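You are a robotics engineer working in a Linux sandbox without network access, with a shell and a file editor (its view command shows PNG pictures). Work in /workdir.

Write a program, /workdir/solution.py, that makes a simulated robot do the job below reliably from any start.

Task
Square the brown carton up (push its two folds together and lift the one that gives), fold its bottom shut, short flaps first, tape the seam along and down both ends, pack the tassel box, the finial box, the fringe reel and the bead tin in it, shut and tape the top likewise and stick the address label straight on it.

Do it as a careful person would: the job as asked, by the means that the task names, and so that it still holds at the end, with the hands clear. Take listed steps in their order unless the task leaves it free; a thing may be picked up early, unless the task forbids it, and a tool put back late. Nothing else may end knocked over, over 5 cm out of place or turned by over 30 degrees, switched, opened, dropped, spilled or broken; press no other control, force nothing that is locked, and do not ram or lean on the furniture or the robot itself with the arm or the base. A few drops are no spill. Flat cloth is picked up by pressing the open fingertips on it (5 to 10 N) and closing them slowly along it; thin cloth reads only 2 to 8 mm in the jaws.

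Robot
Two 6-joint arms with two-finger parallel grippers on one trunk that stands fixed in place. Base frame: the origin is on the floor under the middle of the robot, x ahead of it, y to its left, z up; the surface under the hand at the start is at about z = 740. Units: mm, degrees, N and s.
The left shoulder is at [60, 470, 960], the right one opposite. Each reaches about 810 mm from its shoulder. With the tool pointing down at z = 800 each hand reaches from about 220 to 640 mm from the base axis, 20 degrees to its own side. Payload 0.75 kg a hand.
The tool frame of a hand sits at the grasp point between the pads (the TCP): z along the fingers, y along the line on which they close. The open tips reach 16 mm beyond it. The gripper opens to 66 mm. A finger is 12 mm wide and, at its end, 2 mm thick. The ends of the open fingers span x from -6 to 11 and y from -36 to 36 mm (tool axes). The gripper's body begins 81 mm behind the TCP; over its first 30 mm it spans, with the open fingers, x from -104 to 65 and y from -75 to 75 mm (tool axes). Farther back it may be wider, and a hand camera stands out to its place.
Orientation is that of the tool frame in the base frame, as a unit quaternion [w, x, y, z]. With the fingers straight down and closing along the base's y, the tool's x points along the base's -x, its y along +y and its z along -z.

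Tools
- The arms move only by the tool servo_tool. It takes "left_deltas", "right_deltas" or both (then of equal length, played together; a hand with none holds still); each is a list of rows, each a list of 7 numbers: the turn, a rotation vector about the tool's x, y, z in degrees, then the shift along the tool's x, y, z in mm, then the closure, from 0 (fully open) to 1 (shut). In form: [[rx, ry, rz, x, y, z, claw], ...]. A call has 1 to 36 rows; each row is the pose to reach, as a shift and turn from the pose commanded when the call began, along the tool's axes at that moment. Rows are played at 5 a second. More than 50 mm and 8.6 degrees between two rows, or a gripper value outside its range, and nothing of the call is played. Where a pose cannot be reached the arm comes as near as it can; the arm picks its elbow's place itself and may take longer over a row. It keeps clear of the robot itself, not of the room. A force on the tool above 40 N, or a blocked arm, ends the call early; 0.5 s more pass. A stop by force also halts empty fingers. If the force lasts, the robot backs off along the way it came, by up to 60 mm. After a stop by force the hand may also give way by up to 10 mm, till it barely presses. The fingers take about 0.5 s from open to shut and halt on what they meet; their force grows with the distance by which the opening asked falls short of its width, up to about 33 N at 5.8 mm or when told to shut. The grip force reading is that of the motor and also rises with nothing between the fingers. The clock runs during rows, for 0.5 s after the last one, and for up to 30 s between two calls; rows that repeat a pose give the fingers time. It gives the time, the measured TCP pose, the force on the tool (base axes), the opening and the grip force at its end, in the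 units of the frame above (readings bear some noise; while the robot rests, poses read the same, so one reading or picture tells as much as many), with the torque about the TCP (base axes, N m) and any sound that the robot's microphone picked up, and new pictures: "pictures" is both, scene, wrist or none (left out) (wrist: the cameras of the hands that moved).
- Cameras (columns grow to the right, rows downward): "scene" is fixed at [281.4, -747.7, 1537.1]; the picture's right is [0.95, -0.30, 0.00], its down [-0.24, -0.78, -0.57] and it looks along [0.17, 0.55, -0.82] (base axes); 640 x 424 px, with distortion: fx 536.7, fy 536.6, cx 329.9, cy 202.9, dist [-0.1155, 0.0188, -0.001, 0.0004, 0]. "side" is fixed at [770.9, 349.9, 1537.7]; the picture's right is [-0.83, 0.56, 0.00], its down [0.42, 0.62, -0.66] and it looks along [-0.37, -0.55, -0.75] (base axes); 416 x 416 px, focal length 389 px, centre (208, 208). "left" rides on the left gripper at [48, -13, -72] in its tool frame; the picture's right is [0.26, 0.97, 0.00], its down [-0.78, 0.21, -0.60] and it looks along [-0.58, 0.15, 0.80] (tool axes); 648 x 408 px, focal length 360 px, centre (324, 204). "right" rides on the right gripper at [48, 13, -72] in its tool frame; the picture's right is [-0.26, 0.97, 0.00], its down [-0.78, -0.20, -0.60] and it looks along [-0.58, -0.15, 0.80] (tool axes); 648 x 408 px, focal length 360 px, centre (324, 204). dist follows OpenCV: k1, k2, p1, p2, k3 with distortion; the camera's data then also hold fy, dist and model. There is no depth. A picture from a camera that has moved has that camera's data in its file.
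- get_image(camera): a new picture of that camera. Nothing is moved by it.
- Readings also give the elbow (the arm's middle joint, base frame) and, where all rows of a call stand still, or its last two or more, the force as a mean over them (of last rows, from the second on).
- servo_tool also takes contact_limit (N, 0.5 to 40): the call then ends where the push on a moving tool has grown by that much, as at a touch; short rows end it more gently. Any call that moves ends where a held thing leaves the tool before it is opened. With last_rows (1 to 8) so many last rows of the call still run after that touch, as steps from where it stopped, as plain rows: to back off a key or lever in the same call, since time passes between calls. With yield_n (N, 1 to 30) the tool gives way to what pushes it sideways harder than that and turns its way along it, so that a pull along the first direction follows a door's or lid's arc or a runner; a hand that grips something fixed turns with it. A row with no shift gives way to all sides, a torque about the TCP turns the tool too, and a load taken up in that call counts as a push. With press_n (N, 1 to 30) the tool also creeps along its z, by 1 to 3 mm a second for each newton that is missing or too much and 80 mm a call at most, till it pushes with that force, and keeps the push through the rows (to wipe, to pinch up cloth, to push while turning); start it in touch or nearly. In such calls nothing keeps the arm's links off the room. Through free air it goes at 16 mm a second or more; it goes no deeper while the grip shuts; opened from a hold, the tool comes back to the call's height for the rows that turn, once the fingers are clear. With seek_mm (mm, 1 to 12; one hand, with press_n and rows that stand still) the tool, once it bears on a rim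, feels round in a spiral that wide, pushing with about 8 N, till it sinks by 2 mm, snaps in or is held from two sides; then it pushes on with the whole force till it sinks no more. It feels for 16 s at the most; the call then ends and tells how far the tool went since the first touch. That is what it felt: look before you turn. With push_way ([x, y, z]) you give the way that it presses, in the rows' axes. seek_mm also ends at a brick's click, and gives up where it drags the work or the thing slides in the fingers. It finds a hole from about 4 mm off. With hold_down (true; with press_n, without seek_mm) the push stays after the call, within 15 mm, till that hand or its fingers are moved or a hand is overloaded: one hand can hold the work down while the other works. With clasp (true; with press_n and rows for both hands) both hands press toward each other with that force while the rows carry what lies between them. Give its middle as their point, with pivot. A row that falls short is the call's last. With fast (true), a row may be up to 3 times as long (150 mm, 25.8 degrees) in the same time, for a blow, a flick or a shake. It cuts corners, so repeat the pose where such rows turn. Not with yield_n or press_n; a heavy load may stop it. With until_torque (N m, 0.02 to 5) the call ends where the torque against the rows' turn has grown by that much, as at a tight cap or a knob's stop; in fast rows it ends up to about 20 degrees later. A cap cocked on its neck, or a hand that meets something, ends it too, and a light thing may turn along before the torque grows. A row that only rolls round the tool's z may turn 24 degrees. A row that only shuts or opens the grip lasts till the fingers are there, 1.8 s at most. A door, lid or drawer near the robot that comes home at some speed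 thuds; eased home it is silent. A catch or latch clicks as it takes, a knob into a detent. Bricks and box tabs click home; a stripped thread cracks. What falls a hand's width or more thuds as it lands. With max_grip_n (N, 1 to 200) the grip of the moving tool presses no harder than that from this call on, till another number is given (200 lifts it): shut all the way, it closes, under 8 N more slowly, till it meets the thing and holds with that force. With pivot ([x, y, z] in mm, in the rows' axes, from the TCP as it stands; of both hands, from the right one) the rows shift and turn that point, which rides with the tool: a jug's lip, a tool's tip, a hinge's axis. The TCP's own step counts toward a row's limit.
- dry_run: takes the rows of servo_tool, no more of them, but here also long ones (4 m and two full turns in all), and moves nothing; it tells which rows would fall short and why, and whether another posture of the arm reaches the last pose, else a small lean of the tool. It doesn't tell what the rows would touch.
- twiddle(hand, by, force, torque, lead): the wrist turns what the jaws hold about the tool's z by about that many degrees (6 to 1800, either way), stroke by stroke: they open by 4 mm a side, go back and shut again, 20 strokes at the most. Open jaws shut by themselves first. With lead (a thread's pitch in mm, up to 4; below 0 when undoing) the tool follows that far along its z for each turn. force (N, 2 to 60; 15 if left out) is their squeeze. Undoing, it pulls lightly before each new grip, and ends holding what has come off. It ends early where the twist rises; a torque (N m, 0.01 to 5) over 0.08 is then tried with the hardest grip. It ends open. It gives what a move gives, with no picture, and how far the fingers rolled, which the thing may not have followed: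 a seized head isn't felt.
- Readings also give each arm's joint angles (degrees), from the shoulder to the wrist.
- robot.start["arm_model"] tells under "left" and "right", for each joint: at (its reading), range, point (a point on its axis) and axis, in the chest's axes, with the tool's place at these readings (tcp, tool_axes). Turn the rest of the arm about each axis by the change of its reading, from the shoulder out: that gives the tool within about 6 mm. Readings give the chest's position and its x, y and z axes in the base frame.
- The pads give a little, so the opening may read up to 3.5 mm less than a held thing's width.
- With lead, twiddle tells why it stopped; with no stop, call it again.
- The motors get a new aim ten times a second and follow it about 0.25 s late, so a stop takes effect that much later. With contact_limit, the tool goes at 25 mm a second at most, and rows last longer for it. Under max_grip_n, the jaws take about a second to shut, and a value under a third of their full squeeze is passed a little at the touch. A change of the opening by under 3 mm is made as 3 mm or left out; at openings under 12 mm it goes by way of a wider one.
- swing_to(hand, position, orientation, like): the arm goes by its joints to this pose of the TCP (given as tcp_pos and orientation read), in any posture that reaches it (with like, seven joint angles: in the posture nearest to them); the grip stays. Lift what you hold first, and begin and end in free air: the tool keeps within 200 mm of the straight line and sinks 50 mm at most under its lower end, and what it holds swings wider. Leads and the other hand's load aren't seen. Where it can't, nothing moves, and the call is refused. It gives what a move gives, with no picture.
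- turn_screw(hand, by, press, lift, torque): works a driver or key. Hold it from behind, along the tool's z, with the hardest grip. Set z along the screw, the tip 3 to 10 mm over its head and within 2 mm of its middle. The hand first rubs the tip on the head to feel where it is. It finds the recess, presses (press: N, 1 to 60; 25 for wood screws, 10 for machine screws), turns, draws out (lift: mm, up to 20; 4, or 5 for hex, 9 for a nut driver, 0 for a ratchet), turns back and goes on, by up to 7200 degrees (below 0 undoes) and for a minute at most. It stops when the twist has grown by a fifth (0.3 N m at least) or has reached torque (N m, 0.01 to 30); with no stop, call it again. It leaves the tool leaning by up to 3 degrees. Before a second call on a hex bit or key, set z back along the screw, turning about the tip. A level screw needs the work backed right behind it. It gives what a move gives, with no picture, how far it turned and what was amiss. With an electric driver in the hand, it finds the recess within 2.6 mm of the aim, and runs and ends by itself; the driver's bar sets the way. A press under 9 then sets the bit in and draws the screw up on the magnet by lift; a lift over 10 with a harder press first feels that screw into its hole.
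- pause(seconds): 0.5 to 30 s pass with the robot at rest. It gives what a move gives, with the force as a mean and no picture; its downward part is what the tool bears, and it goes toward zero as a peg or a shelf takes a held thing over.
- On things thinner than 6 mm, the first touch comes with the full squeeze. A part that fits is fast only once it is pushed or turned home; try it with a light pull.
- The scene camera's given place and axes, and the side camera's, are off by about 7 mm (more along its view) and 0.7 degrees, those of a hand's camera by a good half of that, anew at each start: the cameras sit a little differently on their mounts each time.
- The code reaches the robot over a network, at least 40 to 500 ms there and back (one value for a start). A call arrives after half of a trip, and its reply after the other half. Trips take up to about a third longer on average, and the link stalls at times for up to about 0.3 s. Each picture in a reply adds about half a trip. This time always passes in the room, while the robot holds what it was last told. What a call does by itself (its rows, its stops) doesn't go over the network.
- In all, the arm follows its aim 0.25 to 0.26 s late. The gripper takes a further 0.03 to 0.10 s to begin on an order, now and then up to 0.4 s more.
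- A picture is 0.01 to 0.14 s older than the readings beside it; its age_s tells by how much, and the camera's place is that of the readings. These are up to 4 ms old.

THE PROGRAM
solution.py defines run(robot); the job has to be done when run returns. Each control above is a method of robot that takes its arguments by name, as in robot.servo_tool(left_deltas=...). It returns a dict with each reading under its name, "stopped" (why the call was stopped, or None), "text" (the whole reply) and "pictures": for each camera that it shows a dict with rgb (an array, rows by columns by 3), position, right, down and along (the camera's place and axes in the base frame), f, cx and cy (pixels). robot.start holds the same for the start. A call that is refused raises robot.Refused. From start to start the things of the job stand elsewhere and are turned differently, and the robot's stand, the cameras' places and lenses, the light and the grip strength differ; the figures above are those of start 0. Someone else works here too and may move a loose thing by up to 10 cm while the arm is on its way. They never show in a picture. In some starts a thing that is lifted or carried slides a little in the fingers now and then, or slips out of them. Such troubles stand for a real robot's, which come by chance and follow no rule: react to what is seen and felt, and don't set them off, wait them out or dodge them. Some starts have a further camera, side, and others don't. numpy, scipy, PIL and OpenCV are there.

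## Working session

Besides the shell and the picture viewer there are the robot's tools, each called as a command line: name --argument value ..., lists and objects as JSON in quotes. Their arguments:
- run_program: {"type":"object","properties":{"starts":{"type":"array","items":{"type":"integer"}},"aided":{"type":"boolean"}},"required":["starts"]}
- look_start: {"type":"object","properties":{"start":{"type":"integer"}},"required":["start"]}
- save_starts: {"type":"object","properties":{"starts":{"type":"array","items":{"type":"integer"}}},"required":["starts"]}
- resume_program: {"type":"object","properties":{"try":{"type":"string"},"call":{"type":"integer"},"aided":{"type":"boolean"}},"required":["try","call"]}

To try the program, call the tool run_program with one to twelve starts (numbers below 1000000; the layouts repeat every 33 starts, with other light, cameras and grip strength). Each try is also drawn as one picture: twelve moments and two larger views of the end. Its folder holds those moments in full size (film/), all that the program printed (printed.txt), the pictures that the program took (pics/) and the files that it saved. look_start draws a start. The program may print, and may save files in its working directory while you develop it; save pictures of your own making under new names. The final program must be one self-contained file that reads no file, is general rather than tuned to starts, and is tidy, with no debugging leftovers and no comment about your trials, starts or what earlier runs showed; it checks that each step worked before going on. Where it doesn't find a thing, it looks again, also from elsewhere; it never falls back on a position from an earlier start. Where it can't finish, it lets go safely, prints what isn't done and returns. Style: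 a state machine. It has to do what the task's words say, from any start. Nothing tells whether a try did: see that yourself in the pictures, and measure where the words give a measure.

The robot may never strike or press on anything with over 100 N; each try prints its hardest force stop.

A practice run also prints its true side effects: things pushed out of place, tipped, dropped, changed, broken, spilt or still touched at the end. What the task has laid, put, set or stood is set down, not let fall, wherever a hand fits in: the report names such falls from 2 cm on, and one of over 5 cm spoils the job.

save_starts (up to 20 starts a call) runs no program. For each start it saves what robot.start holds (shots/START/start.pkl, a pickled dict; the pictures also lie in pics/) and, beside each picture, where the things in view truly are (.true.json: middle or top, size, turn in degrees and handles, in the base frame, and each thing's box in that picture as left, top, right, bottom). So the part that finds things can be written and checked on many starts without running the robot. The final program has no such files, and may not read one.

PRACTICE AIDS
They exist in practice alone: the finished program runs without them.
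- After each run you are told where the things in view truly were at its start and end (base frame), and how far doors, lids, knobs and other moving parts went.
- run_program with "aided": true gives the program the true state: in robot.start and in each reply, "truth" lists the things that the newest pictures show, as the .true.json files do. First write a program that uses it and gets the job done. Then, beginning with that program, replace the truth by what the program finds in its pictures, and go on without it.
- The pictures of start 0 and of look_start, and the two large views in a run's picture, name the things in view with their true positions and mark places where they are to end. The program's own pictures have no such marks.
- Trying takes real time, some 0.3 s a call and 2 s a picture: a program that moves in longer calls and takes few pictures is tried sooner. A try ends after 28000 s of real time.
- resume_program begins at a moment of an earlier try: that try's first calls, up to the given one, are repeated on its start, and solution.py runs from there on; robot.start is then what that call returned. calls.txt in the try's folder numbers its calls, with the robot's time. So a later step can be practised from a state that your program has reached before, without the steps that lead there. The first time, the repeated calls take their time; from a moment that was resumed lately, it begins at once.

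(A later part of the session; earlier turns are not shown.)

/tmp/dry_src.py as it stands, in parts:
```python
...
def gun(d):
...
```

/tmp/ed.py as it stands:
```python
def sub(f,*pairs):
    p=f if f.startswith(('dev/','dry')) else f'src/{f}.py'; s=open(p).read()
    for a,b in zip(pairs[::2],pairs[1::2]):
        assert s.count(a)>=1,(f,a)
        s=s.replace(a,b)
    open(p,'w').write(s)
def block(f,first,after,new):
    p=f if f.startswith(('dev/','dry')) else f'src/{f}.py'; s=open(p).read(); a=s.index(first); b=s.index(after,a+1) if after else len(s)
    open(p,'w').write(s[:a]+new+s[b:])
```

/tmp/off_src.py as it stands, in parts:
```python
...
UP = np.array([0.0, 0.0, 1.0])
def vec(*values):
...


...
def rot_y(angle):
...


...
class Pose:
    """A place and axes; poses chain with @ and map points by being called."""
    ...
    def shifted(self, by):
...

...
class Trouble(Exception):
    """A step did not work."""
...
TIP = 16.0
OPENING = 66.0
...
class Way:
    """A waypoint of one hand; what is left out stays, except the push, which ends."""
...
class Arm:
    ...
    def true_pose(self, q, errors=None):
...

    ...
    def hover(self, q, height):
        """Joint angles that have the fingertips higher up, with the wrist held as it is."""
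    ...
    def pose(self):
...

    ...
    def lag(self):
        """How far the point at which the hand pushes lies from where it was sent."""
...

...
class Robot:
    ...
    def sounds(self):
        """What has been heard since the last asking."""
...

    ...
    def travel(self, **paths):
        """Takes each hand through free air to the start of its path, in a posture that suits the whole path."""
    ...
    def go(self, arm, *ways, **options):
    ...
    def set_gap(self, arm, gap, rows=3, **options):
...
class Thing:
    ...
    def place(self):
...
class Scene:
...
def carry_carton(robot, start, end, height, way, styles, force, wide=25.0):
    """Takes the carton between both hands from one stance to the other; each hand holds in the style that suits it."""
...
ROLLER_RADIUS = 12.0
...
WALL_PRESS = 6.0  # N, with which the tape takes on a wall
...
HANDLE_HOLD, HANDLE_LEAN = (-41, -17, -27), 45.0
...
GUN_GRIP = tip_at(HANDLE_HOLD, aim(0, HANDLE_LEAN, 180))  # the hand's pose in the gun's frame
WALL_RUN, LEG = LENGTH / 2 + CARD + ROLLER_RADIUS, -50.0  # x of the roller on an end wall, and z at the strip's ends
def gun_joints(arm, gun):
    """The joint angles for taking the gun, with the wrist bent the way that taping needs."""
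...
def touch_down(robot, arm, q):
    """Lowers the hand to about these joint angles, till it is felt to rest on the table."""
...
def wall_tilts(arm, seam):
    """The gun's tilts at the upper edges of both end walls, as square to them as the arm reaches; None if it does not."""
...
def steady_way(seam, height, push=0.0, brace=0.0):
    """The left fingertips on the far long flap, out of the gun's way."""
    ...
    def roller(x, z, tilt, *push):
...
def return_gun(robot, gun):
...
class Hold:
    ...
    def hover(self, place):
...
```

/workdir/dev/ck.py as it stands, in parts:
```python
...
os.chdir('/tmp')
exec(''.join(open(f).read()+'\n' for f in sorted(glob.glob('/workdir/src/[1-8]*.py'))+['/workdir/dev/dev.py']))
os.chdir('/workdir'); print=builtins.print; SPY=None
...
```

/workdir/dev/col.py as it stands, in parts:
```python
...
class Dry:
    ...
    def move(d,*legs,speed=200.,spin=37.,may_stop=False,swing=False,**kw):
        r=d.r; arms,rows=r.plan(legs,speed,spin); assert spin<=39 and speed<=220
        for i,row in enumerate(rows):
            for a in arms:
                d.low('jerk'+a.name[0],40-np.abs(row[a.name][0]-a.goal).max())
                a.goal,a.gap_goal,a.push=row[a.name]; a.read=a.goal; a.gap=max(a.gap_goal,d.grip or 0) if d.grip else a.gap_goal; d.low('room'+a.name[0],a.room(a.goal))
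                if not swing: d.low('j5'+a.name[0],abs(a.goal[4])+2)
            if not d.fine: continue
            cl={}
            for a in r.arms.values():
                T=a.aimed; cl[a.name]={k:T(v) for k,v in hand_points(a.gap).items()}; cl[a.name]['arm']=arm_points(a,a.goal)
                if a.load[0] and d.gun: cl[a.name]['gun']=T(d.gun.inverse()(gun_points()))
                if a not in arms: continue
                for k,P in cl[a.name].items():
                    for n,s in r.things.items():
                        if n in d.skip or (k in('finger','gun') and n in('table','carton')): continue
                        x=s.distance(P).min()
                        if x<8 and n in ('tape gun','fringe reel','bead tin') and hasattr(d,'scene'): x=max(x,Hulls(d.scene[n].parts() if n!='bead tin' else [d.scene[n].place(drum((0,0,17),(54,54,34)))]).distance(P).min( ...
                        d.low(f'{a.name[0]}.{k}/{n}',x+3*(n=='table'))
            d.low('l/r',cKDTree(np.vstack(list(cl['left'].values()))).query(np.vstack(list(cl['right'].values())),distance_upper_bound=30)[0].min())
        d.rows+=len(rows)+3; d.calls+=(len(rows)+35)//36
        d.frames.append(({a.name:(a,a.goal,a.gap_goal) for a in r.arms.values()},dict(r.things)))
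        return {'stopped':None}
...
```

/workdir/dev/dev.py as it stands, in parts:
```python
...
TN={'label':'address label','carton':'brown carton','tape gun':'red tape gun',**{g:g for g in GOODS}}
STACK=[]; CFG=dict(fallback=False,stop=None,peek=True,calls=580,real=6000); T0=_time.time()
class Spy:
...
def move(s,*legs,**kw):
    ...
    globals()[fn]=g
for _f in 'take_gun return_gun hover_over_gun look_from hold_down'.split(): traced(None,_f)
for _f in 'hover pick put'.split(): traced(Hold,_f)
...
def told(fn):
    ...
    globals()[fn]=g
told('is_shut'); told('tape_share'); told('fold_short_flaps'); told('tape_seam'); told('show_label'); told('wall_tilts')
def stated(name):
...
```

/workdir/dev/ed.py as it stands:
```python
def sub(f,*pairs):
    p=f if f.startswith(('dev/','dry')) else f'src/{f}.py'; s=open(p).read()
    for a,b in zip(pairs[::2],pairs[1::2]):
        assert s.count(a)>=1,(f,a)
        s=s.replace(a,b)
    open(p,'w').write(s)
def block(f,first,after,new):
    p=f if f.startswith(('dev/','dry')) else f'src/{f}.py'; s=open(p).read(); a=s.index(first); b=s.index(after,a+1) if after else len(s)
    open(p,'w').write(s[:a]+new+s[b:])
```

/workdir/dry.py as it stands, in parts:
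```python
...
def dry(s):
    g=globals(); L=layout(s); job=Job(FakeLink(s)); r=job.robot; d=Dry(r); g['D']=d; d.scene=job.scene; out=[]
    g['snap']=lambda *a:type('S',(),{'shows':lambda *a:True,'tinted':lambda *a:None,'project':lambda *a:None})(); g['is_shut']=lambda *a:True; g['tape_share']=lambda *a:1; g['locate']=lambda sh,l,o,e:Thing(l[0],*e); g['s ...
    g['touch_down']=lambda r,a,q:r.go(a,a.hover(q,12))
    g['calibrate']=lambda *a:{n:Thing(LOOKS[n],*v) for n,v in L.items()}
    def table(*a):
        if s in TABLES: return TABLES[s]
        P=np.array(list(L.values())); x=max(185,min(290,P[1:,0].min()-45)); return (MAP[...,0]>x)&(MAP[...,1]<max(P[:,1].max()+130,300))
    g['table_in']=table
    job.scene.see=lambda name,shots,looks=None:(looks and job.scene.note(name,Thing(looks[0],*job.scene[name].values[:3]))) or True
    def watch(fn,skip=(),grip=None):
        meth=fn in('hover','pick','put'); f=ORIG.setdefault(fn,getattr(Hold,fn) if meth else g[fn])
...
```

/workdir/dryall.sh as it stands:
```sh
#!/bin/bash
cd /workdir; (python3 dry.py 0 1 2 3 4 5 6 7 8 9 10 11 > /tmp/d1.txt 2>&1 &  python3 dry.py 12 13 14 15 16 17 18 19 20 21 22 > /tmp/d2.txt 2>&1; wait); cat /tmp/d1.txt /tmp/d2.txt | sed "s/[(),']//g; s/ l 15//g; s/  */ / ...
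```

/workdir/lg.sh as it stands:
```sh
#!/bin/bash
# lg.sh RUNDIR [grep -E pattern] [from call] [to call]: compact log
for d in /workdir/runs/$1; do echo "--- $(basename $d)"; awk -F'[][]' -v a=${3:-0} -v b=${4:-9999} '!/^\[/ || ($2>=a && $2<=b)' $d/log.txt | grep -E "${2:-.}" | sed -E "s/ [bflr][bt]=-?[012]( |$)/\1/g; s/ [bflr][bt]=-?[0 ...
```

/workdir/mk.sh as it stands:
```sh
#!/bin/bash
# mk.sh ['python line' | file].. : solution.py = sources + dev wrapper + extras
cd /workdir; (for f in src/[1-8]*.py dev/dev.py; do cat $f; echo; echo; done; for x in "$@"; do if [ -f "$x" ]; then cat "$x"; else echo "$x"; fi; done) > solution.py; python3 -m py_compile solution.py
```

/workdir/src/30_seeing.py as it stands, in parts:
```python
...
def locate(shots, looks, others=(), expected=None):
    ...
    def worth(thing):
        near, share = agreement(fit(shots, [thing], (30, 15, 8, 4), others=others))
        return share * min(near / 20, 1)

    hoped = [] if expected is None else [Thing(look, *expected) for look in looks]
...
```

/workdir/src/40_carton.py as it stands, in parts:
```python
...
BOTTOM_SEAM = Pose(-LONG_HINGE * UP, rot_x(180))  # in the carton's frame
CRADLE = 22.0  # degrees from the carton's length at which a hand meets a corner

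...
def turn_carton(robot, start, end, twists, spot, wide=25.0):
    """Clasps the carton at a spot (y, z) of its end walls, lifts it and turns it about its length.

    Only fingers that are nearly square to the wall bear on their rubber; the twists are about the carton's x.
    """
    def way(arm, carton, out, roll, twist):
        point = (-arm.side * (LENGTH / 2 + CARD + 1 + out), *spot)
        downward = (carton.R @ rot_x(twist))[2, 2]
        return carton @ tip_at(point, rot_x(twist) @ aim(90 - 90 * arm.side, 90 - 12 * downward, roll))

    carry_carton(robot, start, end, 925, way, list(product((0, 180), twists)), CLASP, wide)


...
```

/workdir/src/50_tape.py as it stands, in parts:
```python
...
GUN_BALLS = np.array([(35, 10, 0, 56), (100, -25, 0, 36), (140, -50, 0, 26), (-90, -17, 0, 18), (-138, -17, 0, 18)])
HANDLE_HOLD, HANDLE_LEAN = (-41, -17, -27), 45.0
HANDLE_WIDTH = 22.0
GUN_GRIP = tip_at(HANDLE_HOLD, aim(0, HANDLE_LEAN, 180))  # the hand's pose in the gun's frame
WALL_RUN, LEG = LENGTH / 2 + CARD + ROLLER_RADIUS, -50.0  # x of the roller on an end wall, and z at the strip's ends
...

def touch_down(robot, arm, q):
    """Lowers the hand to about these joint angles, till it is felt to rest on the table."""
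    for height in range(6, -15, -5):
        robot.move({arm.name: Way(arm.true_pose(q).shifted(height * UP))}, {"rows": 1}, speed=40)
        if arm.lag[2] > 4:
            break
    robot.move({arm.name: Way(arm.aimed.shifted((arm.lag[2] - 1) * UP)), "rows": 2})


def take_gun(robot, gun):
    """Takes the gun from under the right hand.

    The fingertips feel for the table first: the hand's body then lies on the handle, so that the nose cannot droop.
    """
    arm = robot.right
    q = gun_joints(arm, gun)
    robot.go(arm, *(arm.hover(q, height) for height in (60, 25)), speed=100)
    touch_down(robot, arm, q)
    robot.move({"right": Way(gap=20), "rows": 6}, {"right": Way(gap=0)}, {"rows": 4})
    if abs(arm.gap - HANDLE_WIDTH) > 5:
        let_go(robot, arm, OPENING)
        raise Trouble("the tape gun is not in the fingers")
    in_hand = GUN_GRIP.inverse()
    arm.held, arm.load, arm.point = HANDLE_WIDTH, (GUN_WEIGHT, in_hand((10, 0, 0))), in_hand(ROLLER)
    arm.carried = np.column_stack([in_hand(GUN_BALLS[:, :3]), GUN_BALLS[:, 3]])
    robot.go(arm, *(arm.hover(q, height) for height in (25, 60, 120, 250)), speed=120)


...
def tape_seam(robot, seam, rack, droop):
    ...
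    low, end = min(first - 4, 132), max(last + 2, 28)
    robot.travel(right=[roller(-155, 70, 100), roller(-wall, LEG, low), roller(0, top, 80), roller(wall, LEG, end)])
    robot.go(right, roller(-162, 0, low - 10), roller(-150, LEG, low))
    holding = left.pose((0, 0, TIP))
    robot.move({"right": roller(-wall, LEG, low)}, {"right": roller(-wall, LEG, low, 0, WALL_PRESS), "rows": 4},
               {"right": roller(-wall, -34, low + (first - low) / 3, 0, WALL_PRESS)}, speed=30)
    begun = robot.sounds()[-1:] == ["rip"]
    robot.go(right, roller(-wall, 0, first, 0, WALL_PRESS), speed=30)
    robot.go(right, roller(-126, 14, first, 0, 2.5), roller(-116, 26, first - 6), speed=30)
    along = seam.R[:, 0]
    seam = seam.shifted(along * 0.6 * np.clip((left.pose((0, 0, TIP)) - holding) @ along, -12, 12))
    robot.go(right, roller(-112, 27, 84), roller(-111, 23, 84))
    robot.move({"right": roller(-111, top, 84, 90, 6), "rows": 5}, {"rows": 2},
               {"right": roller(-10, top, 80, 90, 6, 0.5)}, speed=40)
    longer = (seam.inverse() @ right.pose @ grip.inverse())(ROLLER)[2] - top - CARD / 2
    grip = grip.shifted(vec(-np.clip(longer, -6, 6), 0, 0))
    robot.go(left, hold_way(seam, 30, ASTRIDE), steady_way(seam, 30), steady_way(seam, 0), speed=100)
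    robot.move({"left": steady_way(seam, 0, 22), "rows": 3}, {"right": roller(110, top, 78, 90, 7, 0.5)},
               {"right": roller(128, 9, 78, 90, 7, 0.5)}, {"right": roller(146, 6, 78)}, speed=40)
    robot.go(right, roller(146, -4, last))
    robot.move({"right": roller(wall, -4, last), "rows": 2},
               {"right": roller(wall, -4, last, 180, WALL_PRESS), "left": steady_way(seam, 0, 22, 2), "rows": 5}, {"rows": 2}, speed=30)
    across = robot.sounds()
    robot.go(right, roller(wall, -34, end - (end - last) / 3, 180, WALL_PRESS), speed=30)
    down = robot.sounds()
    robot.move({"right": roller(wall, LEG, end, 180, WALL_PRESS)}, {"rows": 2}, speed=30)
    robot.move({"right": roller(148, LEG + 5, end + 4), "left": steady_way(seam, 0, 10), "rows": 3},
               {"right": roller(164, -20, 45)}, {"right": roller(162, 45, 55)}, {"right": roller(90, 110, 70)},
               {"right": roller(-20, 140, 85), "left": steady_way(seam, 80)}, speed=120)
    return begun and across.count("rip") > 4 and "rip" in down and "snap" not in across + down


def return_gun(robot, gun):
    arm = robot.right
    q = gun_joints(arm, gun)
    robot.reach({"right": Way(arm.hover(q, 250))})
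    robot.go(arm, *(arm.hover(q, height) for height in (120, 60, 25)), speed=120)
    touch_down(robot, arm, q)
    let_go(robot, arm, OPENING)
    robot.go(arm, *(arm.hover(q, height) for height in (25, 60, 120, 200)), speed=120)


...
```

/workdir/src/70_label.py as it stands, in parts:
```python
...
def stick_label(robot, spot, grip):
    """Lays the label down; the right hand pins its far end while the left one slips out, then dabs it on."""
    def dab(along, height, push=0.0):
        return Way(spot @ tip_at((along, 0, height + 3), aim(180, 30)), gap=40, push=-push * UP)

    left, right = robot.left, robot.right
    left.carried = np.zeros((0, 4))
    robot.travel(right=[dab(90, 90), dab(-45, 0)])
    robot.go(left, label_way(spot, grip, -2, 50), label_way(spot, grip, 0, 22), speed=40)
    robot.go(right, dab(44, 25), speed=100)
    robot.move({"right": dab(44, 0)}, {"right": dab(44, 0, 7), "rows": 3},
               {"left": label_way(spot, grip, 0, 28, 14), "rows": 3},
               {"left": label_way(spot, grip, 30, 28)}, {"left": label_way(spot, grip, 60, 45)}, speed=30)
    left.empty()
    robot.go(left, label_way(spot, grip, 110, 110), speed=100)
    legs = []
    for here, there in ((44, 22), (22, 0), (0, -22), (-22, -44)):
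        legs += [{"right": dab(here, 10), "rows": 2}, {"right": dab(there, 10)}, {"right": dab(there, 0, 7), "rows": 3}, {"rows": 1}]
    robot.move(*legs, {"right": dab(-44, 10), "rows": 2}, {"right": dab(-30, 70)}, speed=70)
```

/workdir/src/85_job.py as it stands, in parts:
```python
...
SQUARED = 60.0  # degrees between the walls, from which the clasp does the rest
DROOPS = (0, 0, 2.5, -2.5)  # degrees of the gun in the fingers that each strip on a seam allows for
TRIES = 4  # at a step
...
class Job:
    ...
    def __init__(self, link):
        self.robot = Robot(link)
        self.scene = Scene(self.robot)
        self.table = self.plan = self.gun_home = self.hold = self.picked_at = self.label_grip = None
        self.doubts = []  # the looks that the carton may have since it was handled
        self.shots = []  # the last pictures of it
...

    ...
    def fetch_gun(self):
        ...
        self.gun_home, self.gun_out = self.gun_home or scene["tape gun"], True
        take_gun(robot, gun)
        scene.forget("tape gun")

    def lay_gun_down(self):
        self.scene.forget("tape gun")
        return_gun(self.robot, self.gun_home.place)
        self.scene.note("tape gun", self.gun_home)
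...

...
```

```bash
cd /workdir; python3 - <<'EOF'
exec(open('dev/ed.py').read())
sub('50_tape','HANDLE_HOLD, HANDLE_LEAN = (-41, -17, -27), 45.0\nHANDLE_WIDTH = 22.0\n',
'''HANDLE_HOLD, HANDLE_LEAN = (-39, -17, -17.5), 48.0  # the hand's body is then just over the handle, and stops the nose from drooping
HANDLE_WIDTH, HANDLE_TOP = 22.0, 20.5  # the second is z of fingertips that rest on it
''')
block('50_tape','def touch_down','    robot.move({"right": Way(gap=20)','''def feel_handle(robot, gun):
    """Lowers the right fingertips onto the gun's handle; gives by how much it lies higher than it seems to."""
    arm = robot.right
    resting = arm.true_pose(gun_joints(arm, gun)).shifted((HANDLE_TOP - HANDLE_HOLD[2]) * UP)
    robot.go(arm, Way(resting.shifted(25 * UP), 14), speed=50)
    bearing = []
    for height in range(12, -16, -3):
        robot.move({"right": Way(resting.shifted(height * UP))}, {"rows": 1}, speed=30)
        bearing.append(arm.lag[2] + arm.force[2] / 3)
        if bearing[-1] > bearing[0] + 3.5:
            higher = arm.pose.p[2] - resting.p[2]
            robot.go(arm, resting.shifted(25 * UP), speed=50)
            robot.set_gap(arm, OPENING)
            return higher
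    raise Trouble("the tape gun's handle is not to be felt")


def lower_to(robot, arm, pose):
    """Sinks to a pose in two steps, and makes up in the second for what the first fell short."""
    robot.move({arm.name: Way(pose.shifted(8 * UP))}, {"rows": 1}, speed=50)
    robot.move({arm.name: Way(pose.shifted(-np.clip(arm.lag[2], -3, 3) * UP))}, {"rows": 1}, speed=30)


def take_gun(robot, gun):
    """Takes the gun from under the right hand."""
    arm = robot.right
    q = gun_joints(arm, gun)
    lower_to(robot, arm, arm.true_pose(q))
''')
sub('50_tape','''    robot.go(arm, *(arm.hover(q, height) for height in (120, 60, 25)), speed=120)
    touch_down(robot, arm, q)
''','''    robot.go(arm, *(arm.hover(q, height) for height in (120, 60, 25)), speed=120)
    lower_to(robot, arm, arm.true_pose(q))
''')
block('50_tape','    left, right = robot.left, robot.right\n    grip = Pose','    robot.go(right, roller(-126','''    def on_wall(side, z, tilt):
        return roller(side * (WALL_RUN - yielded[side]), z, tilt, 90 + 90 * side, WALL_PRESS)

    def follow(side):
        """The grip and the carton give way, which would take the push off the roller."""
        yielded[side] = np.clip(yielded[side] - side * right.lag @ along - 2, -3, 10)

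    left, right, along, yielded = robot.left, robot.right, seam.R[:, 0], {-1: 0, 1: 0}
    grip = Pose(HANDLE_HOLD, rot_y(-droop)) @ Pose(-vec(*HANDLE_HOLD)) @ GUN_GRIP
    wall, top, (first, last) = WALL_RUN, ROLLER_RADIUS, wall_tilts(right, seam)
    low, end = min(first - 4, 132), max(last + 2, 28)
    robot.travel(right=[roller(-155, 70, 100), roller(-wall, LEG, low), roller(0, top, 80), roller(wall, LEG, end)])
    robot.go(right, roller(-162, 0, low - 10), roller(-150, LEG, low))
    holding, _ = left.pose((0, 0, TIP)), robot.sounds()
    robot.move({"right": roller(-wall, LEG, low)}, {"right": on_wall(-1, LEG, low), "rows": 4}, speed=30)
    follow(-1)
    robot.move({"right": on_wall(-1, LEG, low), "rows": 3}, {"right": on_wall(-1, -34, low + (first - low) / 3)}, speed=30)
    begun = robot.sounds()[-1:] == ["rip"]
    robot.go(right, on_wall(-1, 0, first), speed=30)
''')
sub('50_tape','    along = seam.R[:, 0]\n','')
block('50_tape','    robot.move({"right": roller(wall, -4, last), "rows": 2},','    robot.move({"right": roller(148','''    robot.move({"right": roller(wall, -4, last), "rows": 2},
               {"right": on_wall(1, -4, last), "left": steady_way(seam, 0, 22, 2), "rows": 5}, {"rows": 1}, speed=30)
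    follow(1)
    robot.move({"right": on_wall(1, -4, last), "rows": 2}, {"right": on_wall(1, -12, last + 1)}, speed=30)
    across = robot.sounds()
    follow(1)
    robot.go(right, on_wall(1, -34, end - (end - last) / 3), speed=30)
    down = robot.sounds()
    follow(1)
    robot.move({"right": on_wall(1, LEG, end)}, {"rows": 2}, speed=30)
    further = robot.sounds()
''')
sub('50_tape','"rip" in down and','"rip" in down + further and')
sub('85_job','DROOPS = (0, 0, 2.5, -2.5)','DROOPS = (2, 2, 4, 0)',
'''        take_gun(robot, gun)
''','''        self.gun_level = feel_handle(robot, gun) * UP
        take_gun(robot, gun.shifted(self.gun_level))
''','return_gun(self.robot, self.gun_home.place)','return_gun(self.robot, self.gun_home.place.shifted(self.gun_level))',
'self.gun_home = self.hold = self.picked_at = self.label_grip = None','self.gun_home = self.gun_level = self.hold = self.picked_at = self.label_grip = None')
sub('40_carton','carry_carton(robot, start, end, 925,','carry_carton(robot, start, end, TURNING_HEIGHT,',"CRADLE = 22.0","TURNING_HEIGHT = 955.0  # of its middle, so that the flaps swing clear of the label's feeder\nCRADLE = 22.0")
sub('30_seeing','        return share * min(near / 20, 1)\n','        return share * min(near / 20, 1) * (abs(thing.values[2] - thing.guess[2]) < 40)\n')
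sub('dry.py',"g['touch_down']=lambda r,a,q:r.go(a,a.hover(q,12))","g['feel_handle']=lambda *a:0")
sub('dev/dev.py',"told('tape_seam');","told('tape_seam'); told('feel_handle');","; told('wall_tilts')","","'take_gun return_gun","'take_gun feel_handle return_gun")
EOF
./dryall.sh | grep -v '^#[0-9]* [0-9]*s' ; grep -c '^#' /tmp/d1.txt /tmp/d2.txt; grep -h '== tape bottom' runs/070_start{8,19,2,20,7,14}/log.txt | head -0; for s in 8 19 2 20 7 14 12 6; do echo $s $(grep ' tape$' runs/070_start$s/ck.txt | head -1); done
```

```text
 take_gun @85-89 r.d405/table:2
 return_gun @106-112 r.d405/table:2
 take_gun @195-199 r.d405/table:2
 return_gun @216-222 r.d405/table:2
 take_gun @80-84 r.d405/table:2
 return_gun @101-107 r.gun/leaflet:-26 r.d405/table:2
 take_gun @199-203 r.gun/leaflet:-20 r.d405/table:2
 return_gun @220-226 r.gun/leaflet:-26 r.d405/table:2
 take_gun @85-89 r.d405/table:2
 return_gun @106-112 r.d405/table:2
 slide_carton @124-126 l.cam/label:2
 take_gun @195-199 r.d405/table:2
 return_gun @216-222 r.d405/table:2
 take_gun @89-93 r.d405/table:2
 return_gun @110-116 r.d405/table:2
 slide_carton @128-130 l.cam/label:2
 take_gun @199-203 r.d405/table:2
 return_gun @220-226 r.d405/table:2
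 take_gun @96-100 r.d405/table:2
 return_gun @117-123 r.d405/table:2
 slide_carton @135-137 l.cam/label:2
 take_gun @206-210 r.d405/table:2
 return_gun @227-233 r.d405/table:2
 take_gun @85-89 r.d405/table:2
 return_gun @106-112 r.d405/table:2
 take_gun @195-199 r.d405/table:2
 return_gun @216-222 r.d405/table:2
 take_gun @84-88 r.d405/table:2
 return_gun @105-111 r.d405/table:2
 take_gun @194-198 r.d405/table:2
 return_gun @215-221 r.d405/table:2
 take_gun @80-84 r.d405/table:2
 return_gun @101-107 r.d405/table:2
 take_gun @190-194 r.d405/table:2
 return_gun @211-217 r.d405/table:2
 take_gun @85-89 r.d405/table:2
 return_gun @106-112 r.d405/table:2
 take_gun @195-199 r.d405/table:2
 return_gun @216-222 r.d405/table:2
 take_gun @85-89 r.d405/table:2
 return_gun @106-112 r.d405/table:2
 take_gun @204-208 r.d405/table:2
 return_gun @225-231 r.d405/table:2
 take_gun @85-89 r.d405/table:2
 return_gun @106-112 r.d405/table:2
 take_gun @195-199 r.d405/table:2
 return_gun @216-222 r.d405/table:2
 take_gun @85-89 r.d405/table:2
 return_gun @106-112 r.d405/table:2
 take_gun @195-199 r.d405/table:2
 return_gun @216-222 r.d405/table:2
 take_gun @76-80 r.d405/table:2
 return_gun @97-103 r.d405/table:2
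 turn_carton @112-114 l.d405/fringe reel:2
 take_gun @186-190 r.d405/table:2
 return_gun @207-213 r.d405/table:2
 take_gun @89-93 r.d405/table:2
 return_gun @110-116 r.d405/table:2
 take_gun @199-203 r.d405/table:2
 return_gun @220-226 r.d405/table:2
 take_gun @94-98 r.d405/table:2
 return_gun @115-121 r.d405/table:2
 take_gun @204-208 r.d405/table:2
 return_gun @225-231 r.d405/table:2
 take_gun @85-89 r.d405/table:2
 return_gun @106-112 r.d405/table:2
 take_gun @195-199 r.d405/table:2
 return_gun @216-222 r.d405/table:2
 take_gun @85-89 r.d405/table:2
 return_gun @106-112 r.d405/table:2
 take_gun @195-199 r.d405/table:2
 return_gun @216-222 r.d405/table:2
 take_gun @67-71 r.d405/table:2
 return_gun @88-94 r.d405/table:2
 take_gun @177-181 r.d405/table:2
 return_gun @198-204 r.d405/table:2
 take_gun @80-84 r.d405/table:2
 return_gun @101-107 r.d405/table:2
 take_gun @190-194 r.d405/table:2
 return_gun @211-217 r.d405/table:2
 take_gun @75-79 r.d405/table:2
 return_gun @96-102 r.d405/table:2
 turn_carton @111-113 r.d405/tape gun:0
 take_gun @185-189 r.d405/table:2
 return_gun @206-212 r.d405/table:2
 start_folds @34-40 l.d405/label:2
 square_carton @41-48 l.d405/label:2
 take_gun @80-84 r.d405/table:2
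 return_gun @101-107 r.d405/table:2
 turn_carton @116-118 r.d405/tape gun:-1
 slide_carton @119-123 l.cam/label:3
 take_gun @194-198 r.d405/table:2
 return_gun @215-221 r.d405/table:2
 take_gun @76-80 r.d405/table:2
 return_gun @97-103 r.gun/leaflet:-35 r.d405/table:2
 take_gun @186-190 r.gun/leaflet:-35 r.d405/table:2
 return_gun @207-213 r.gun/leaflet:-35 r.d405/table:2
 take_gun @85-89 r.d405/table:2
 return_gun @106-112 r.d405/table:2
 slide_carton @124-126 l.cam/label:2
 take_gun @195-199 r.d405/table:2
 return_gun @216-222 r.d405/table:2
/tmp/d1.txt:12
/tmp/d2.txt:11
8 145 361.9 tape
19 113 241.2 tape
2 155 327.3 tape
20 125 305.9 tape
7 127 276.4 tape
14 155 328.2 tape
12 145 305.3 tape
6 136 313.6 tape
```

```bash
cd /workdir; sed -i "s/x+3\*(n=='table')/x+5*(n=='table')/" dev/col.py; sed -i 's/calls=580/calls=650/' dev/dev.py; ./mk.sh; cat > st.sh <<'EOF'
#!/bin/bash
# st.sh GLOB : one line of events for each try
cd /workdir; ./lg.sh "$1" 'Not done|is done|^\[[0-9]+\] [a-z_]+: |tape_share|tape_seam (True|False)|feel_handle -?[0-9]|CRASH|LIMIT|END|REFUSED|stopped|thud' | sed 's/tape_seam/ts/; s/tape_share/sh/; s/feel_handle/fh/; s/\(\.[0-9][0-9]\)[0-9]*/\1/; s/END \(t=[0-9]*\).*/END \1/; s/the readings are from after the stop;//; s/the force on the tool passed its limit//' | cut -c1-130 | tr '\n' ';' | sed 's/--- /\n/g; s/  */ /g' | cut -c1-${2:-700}
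EOF
chmod +x st.sh
```

```text
(no output)
```

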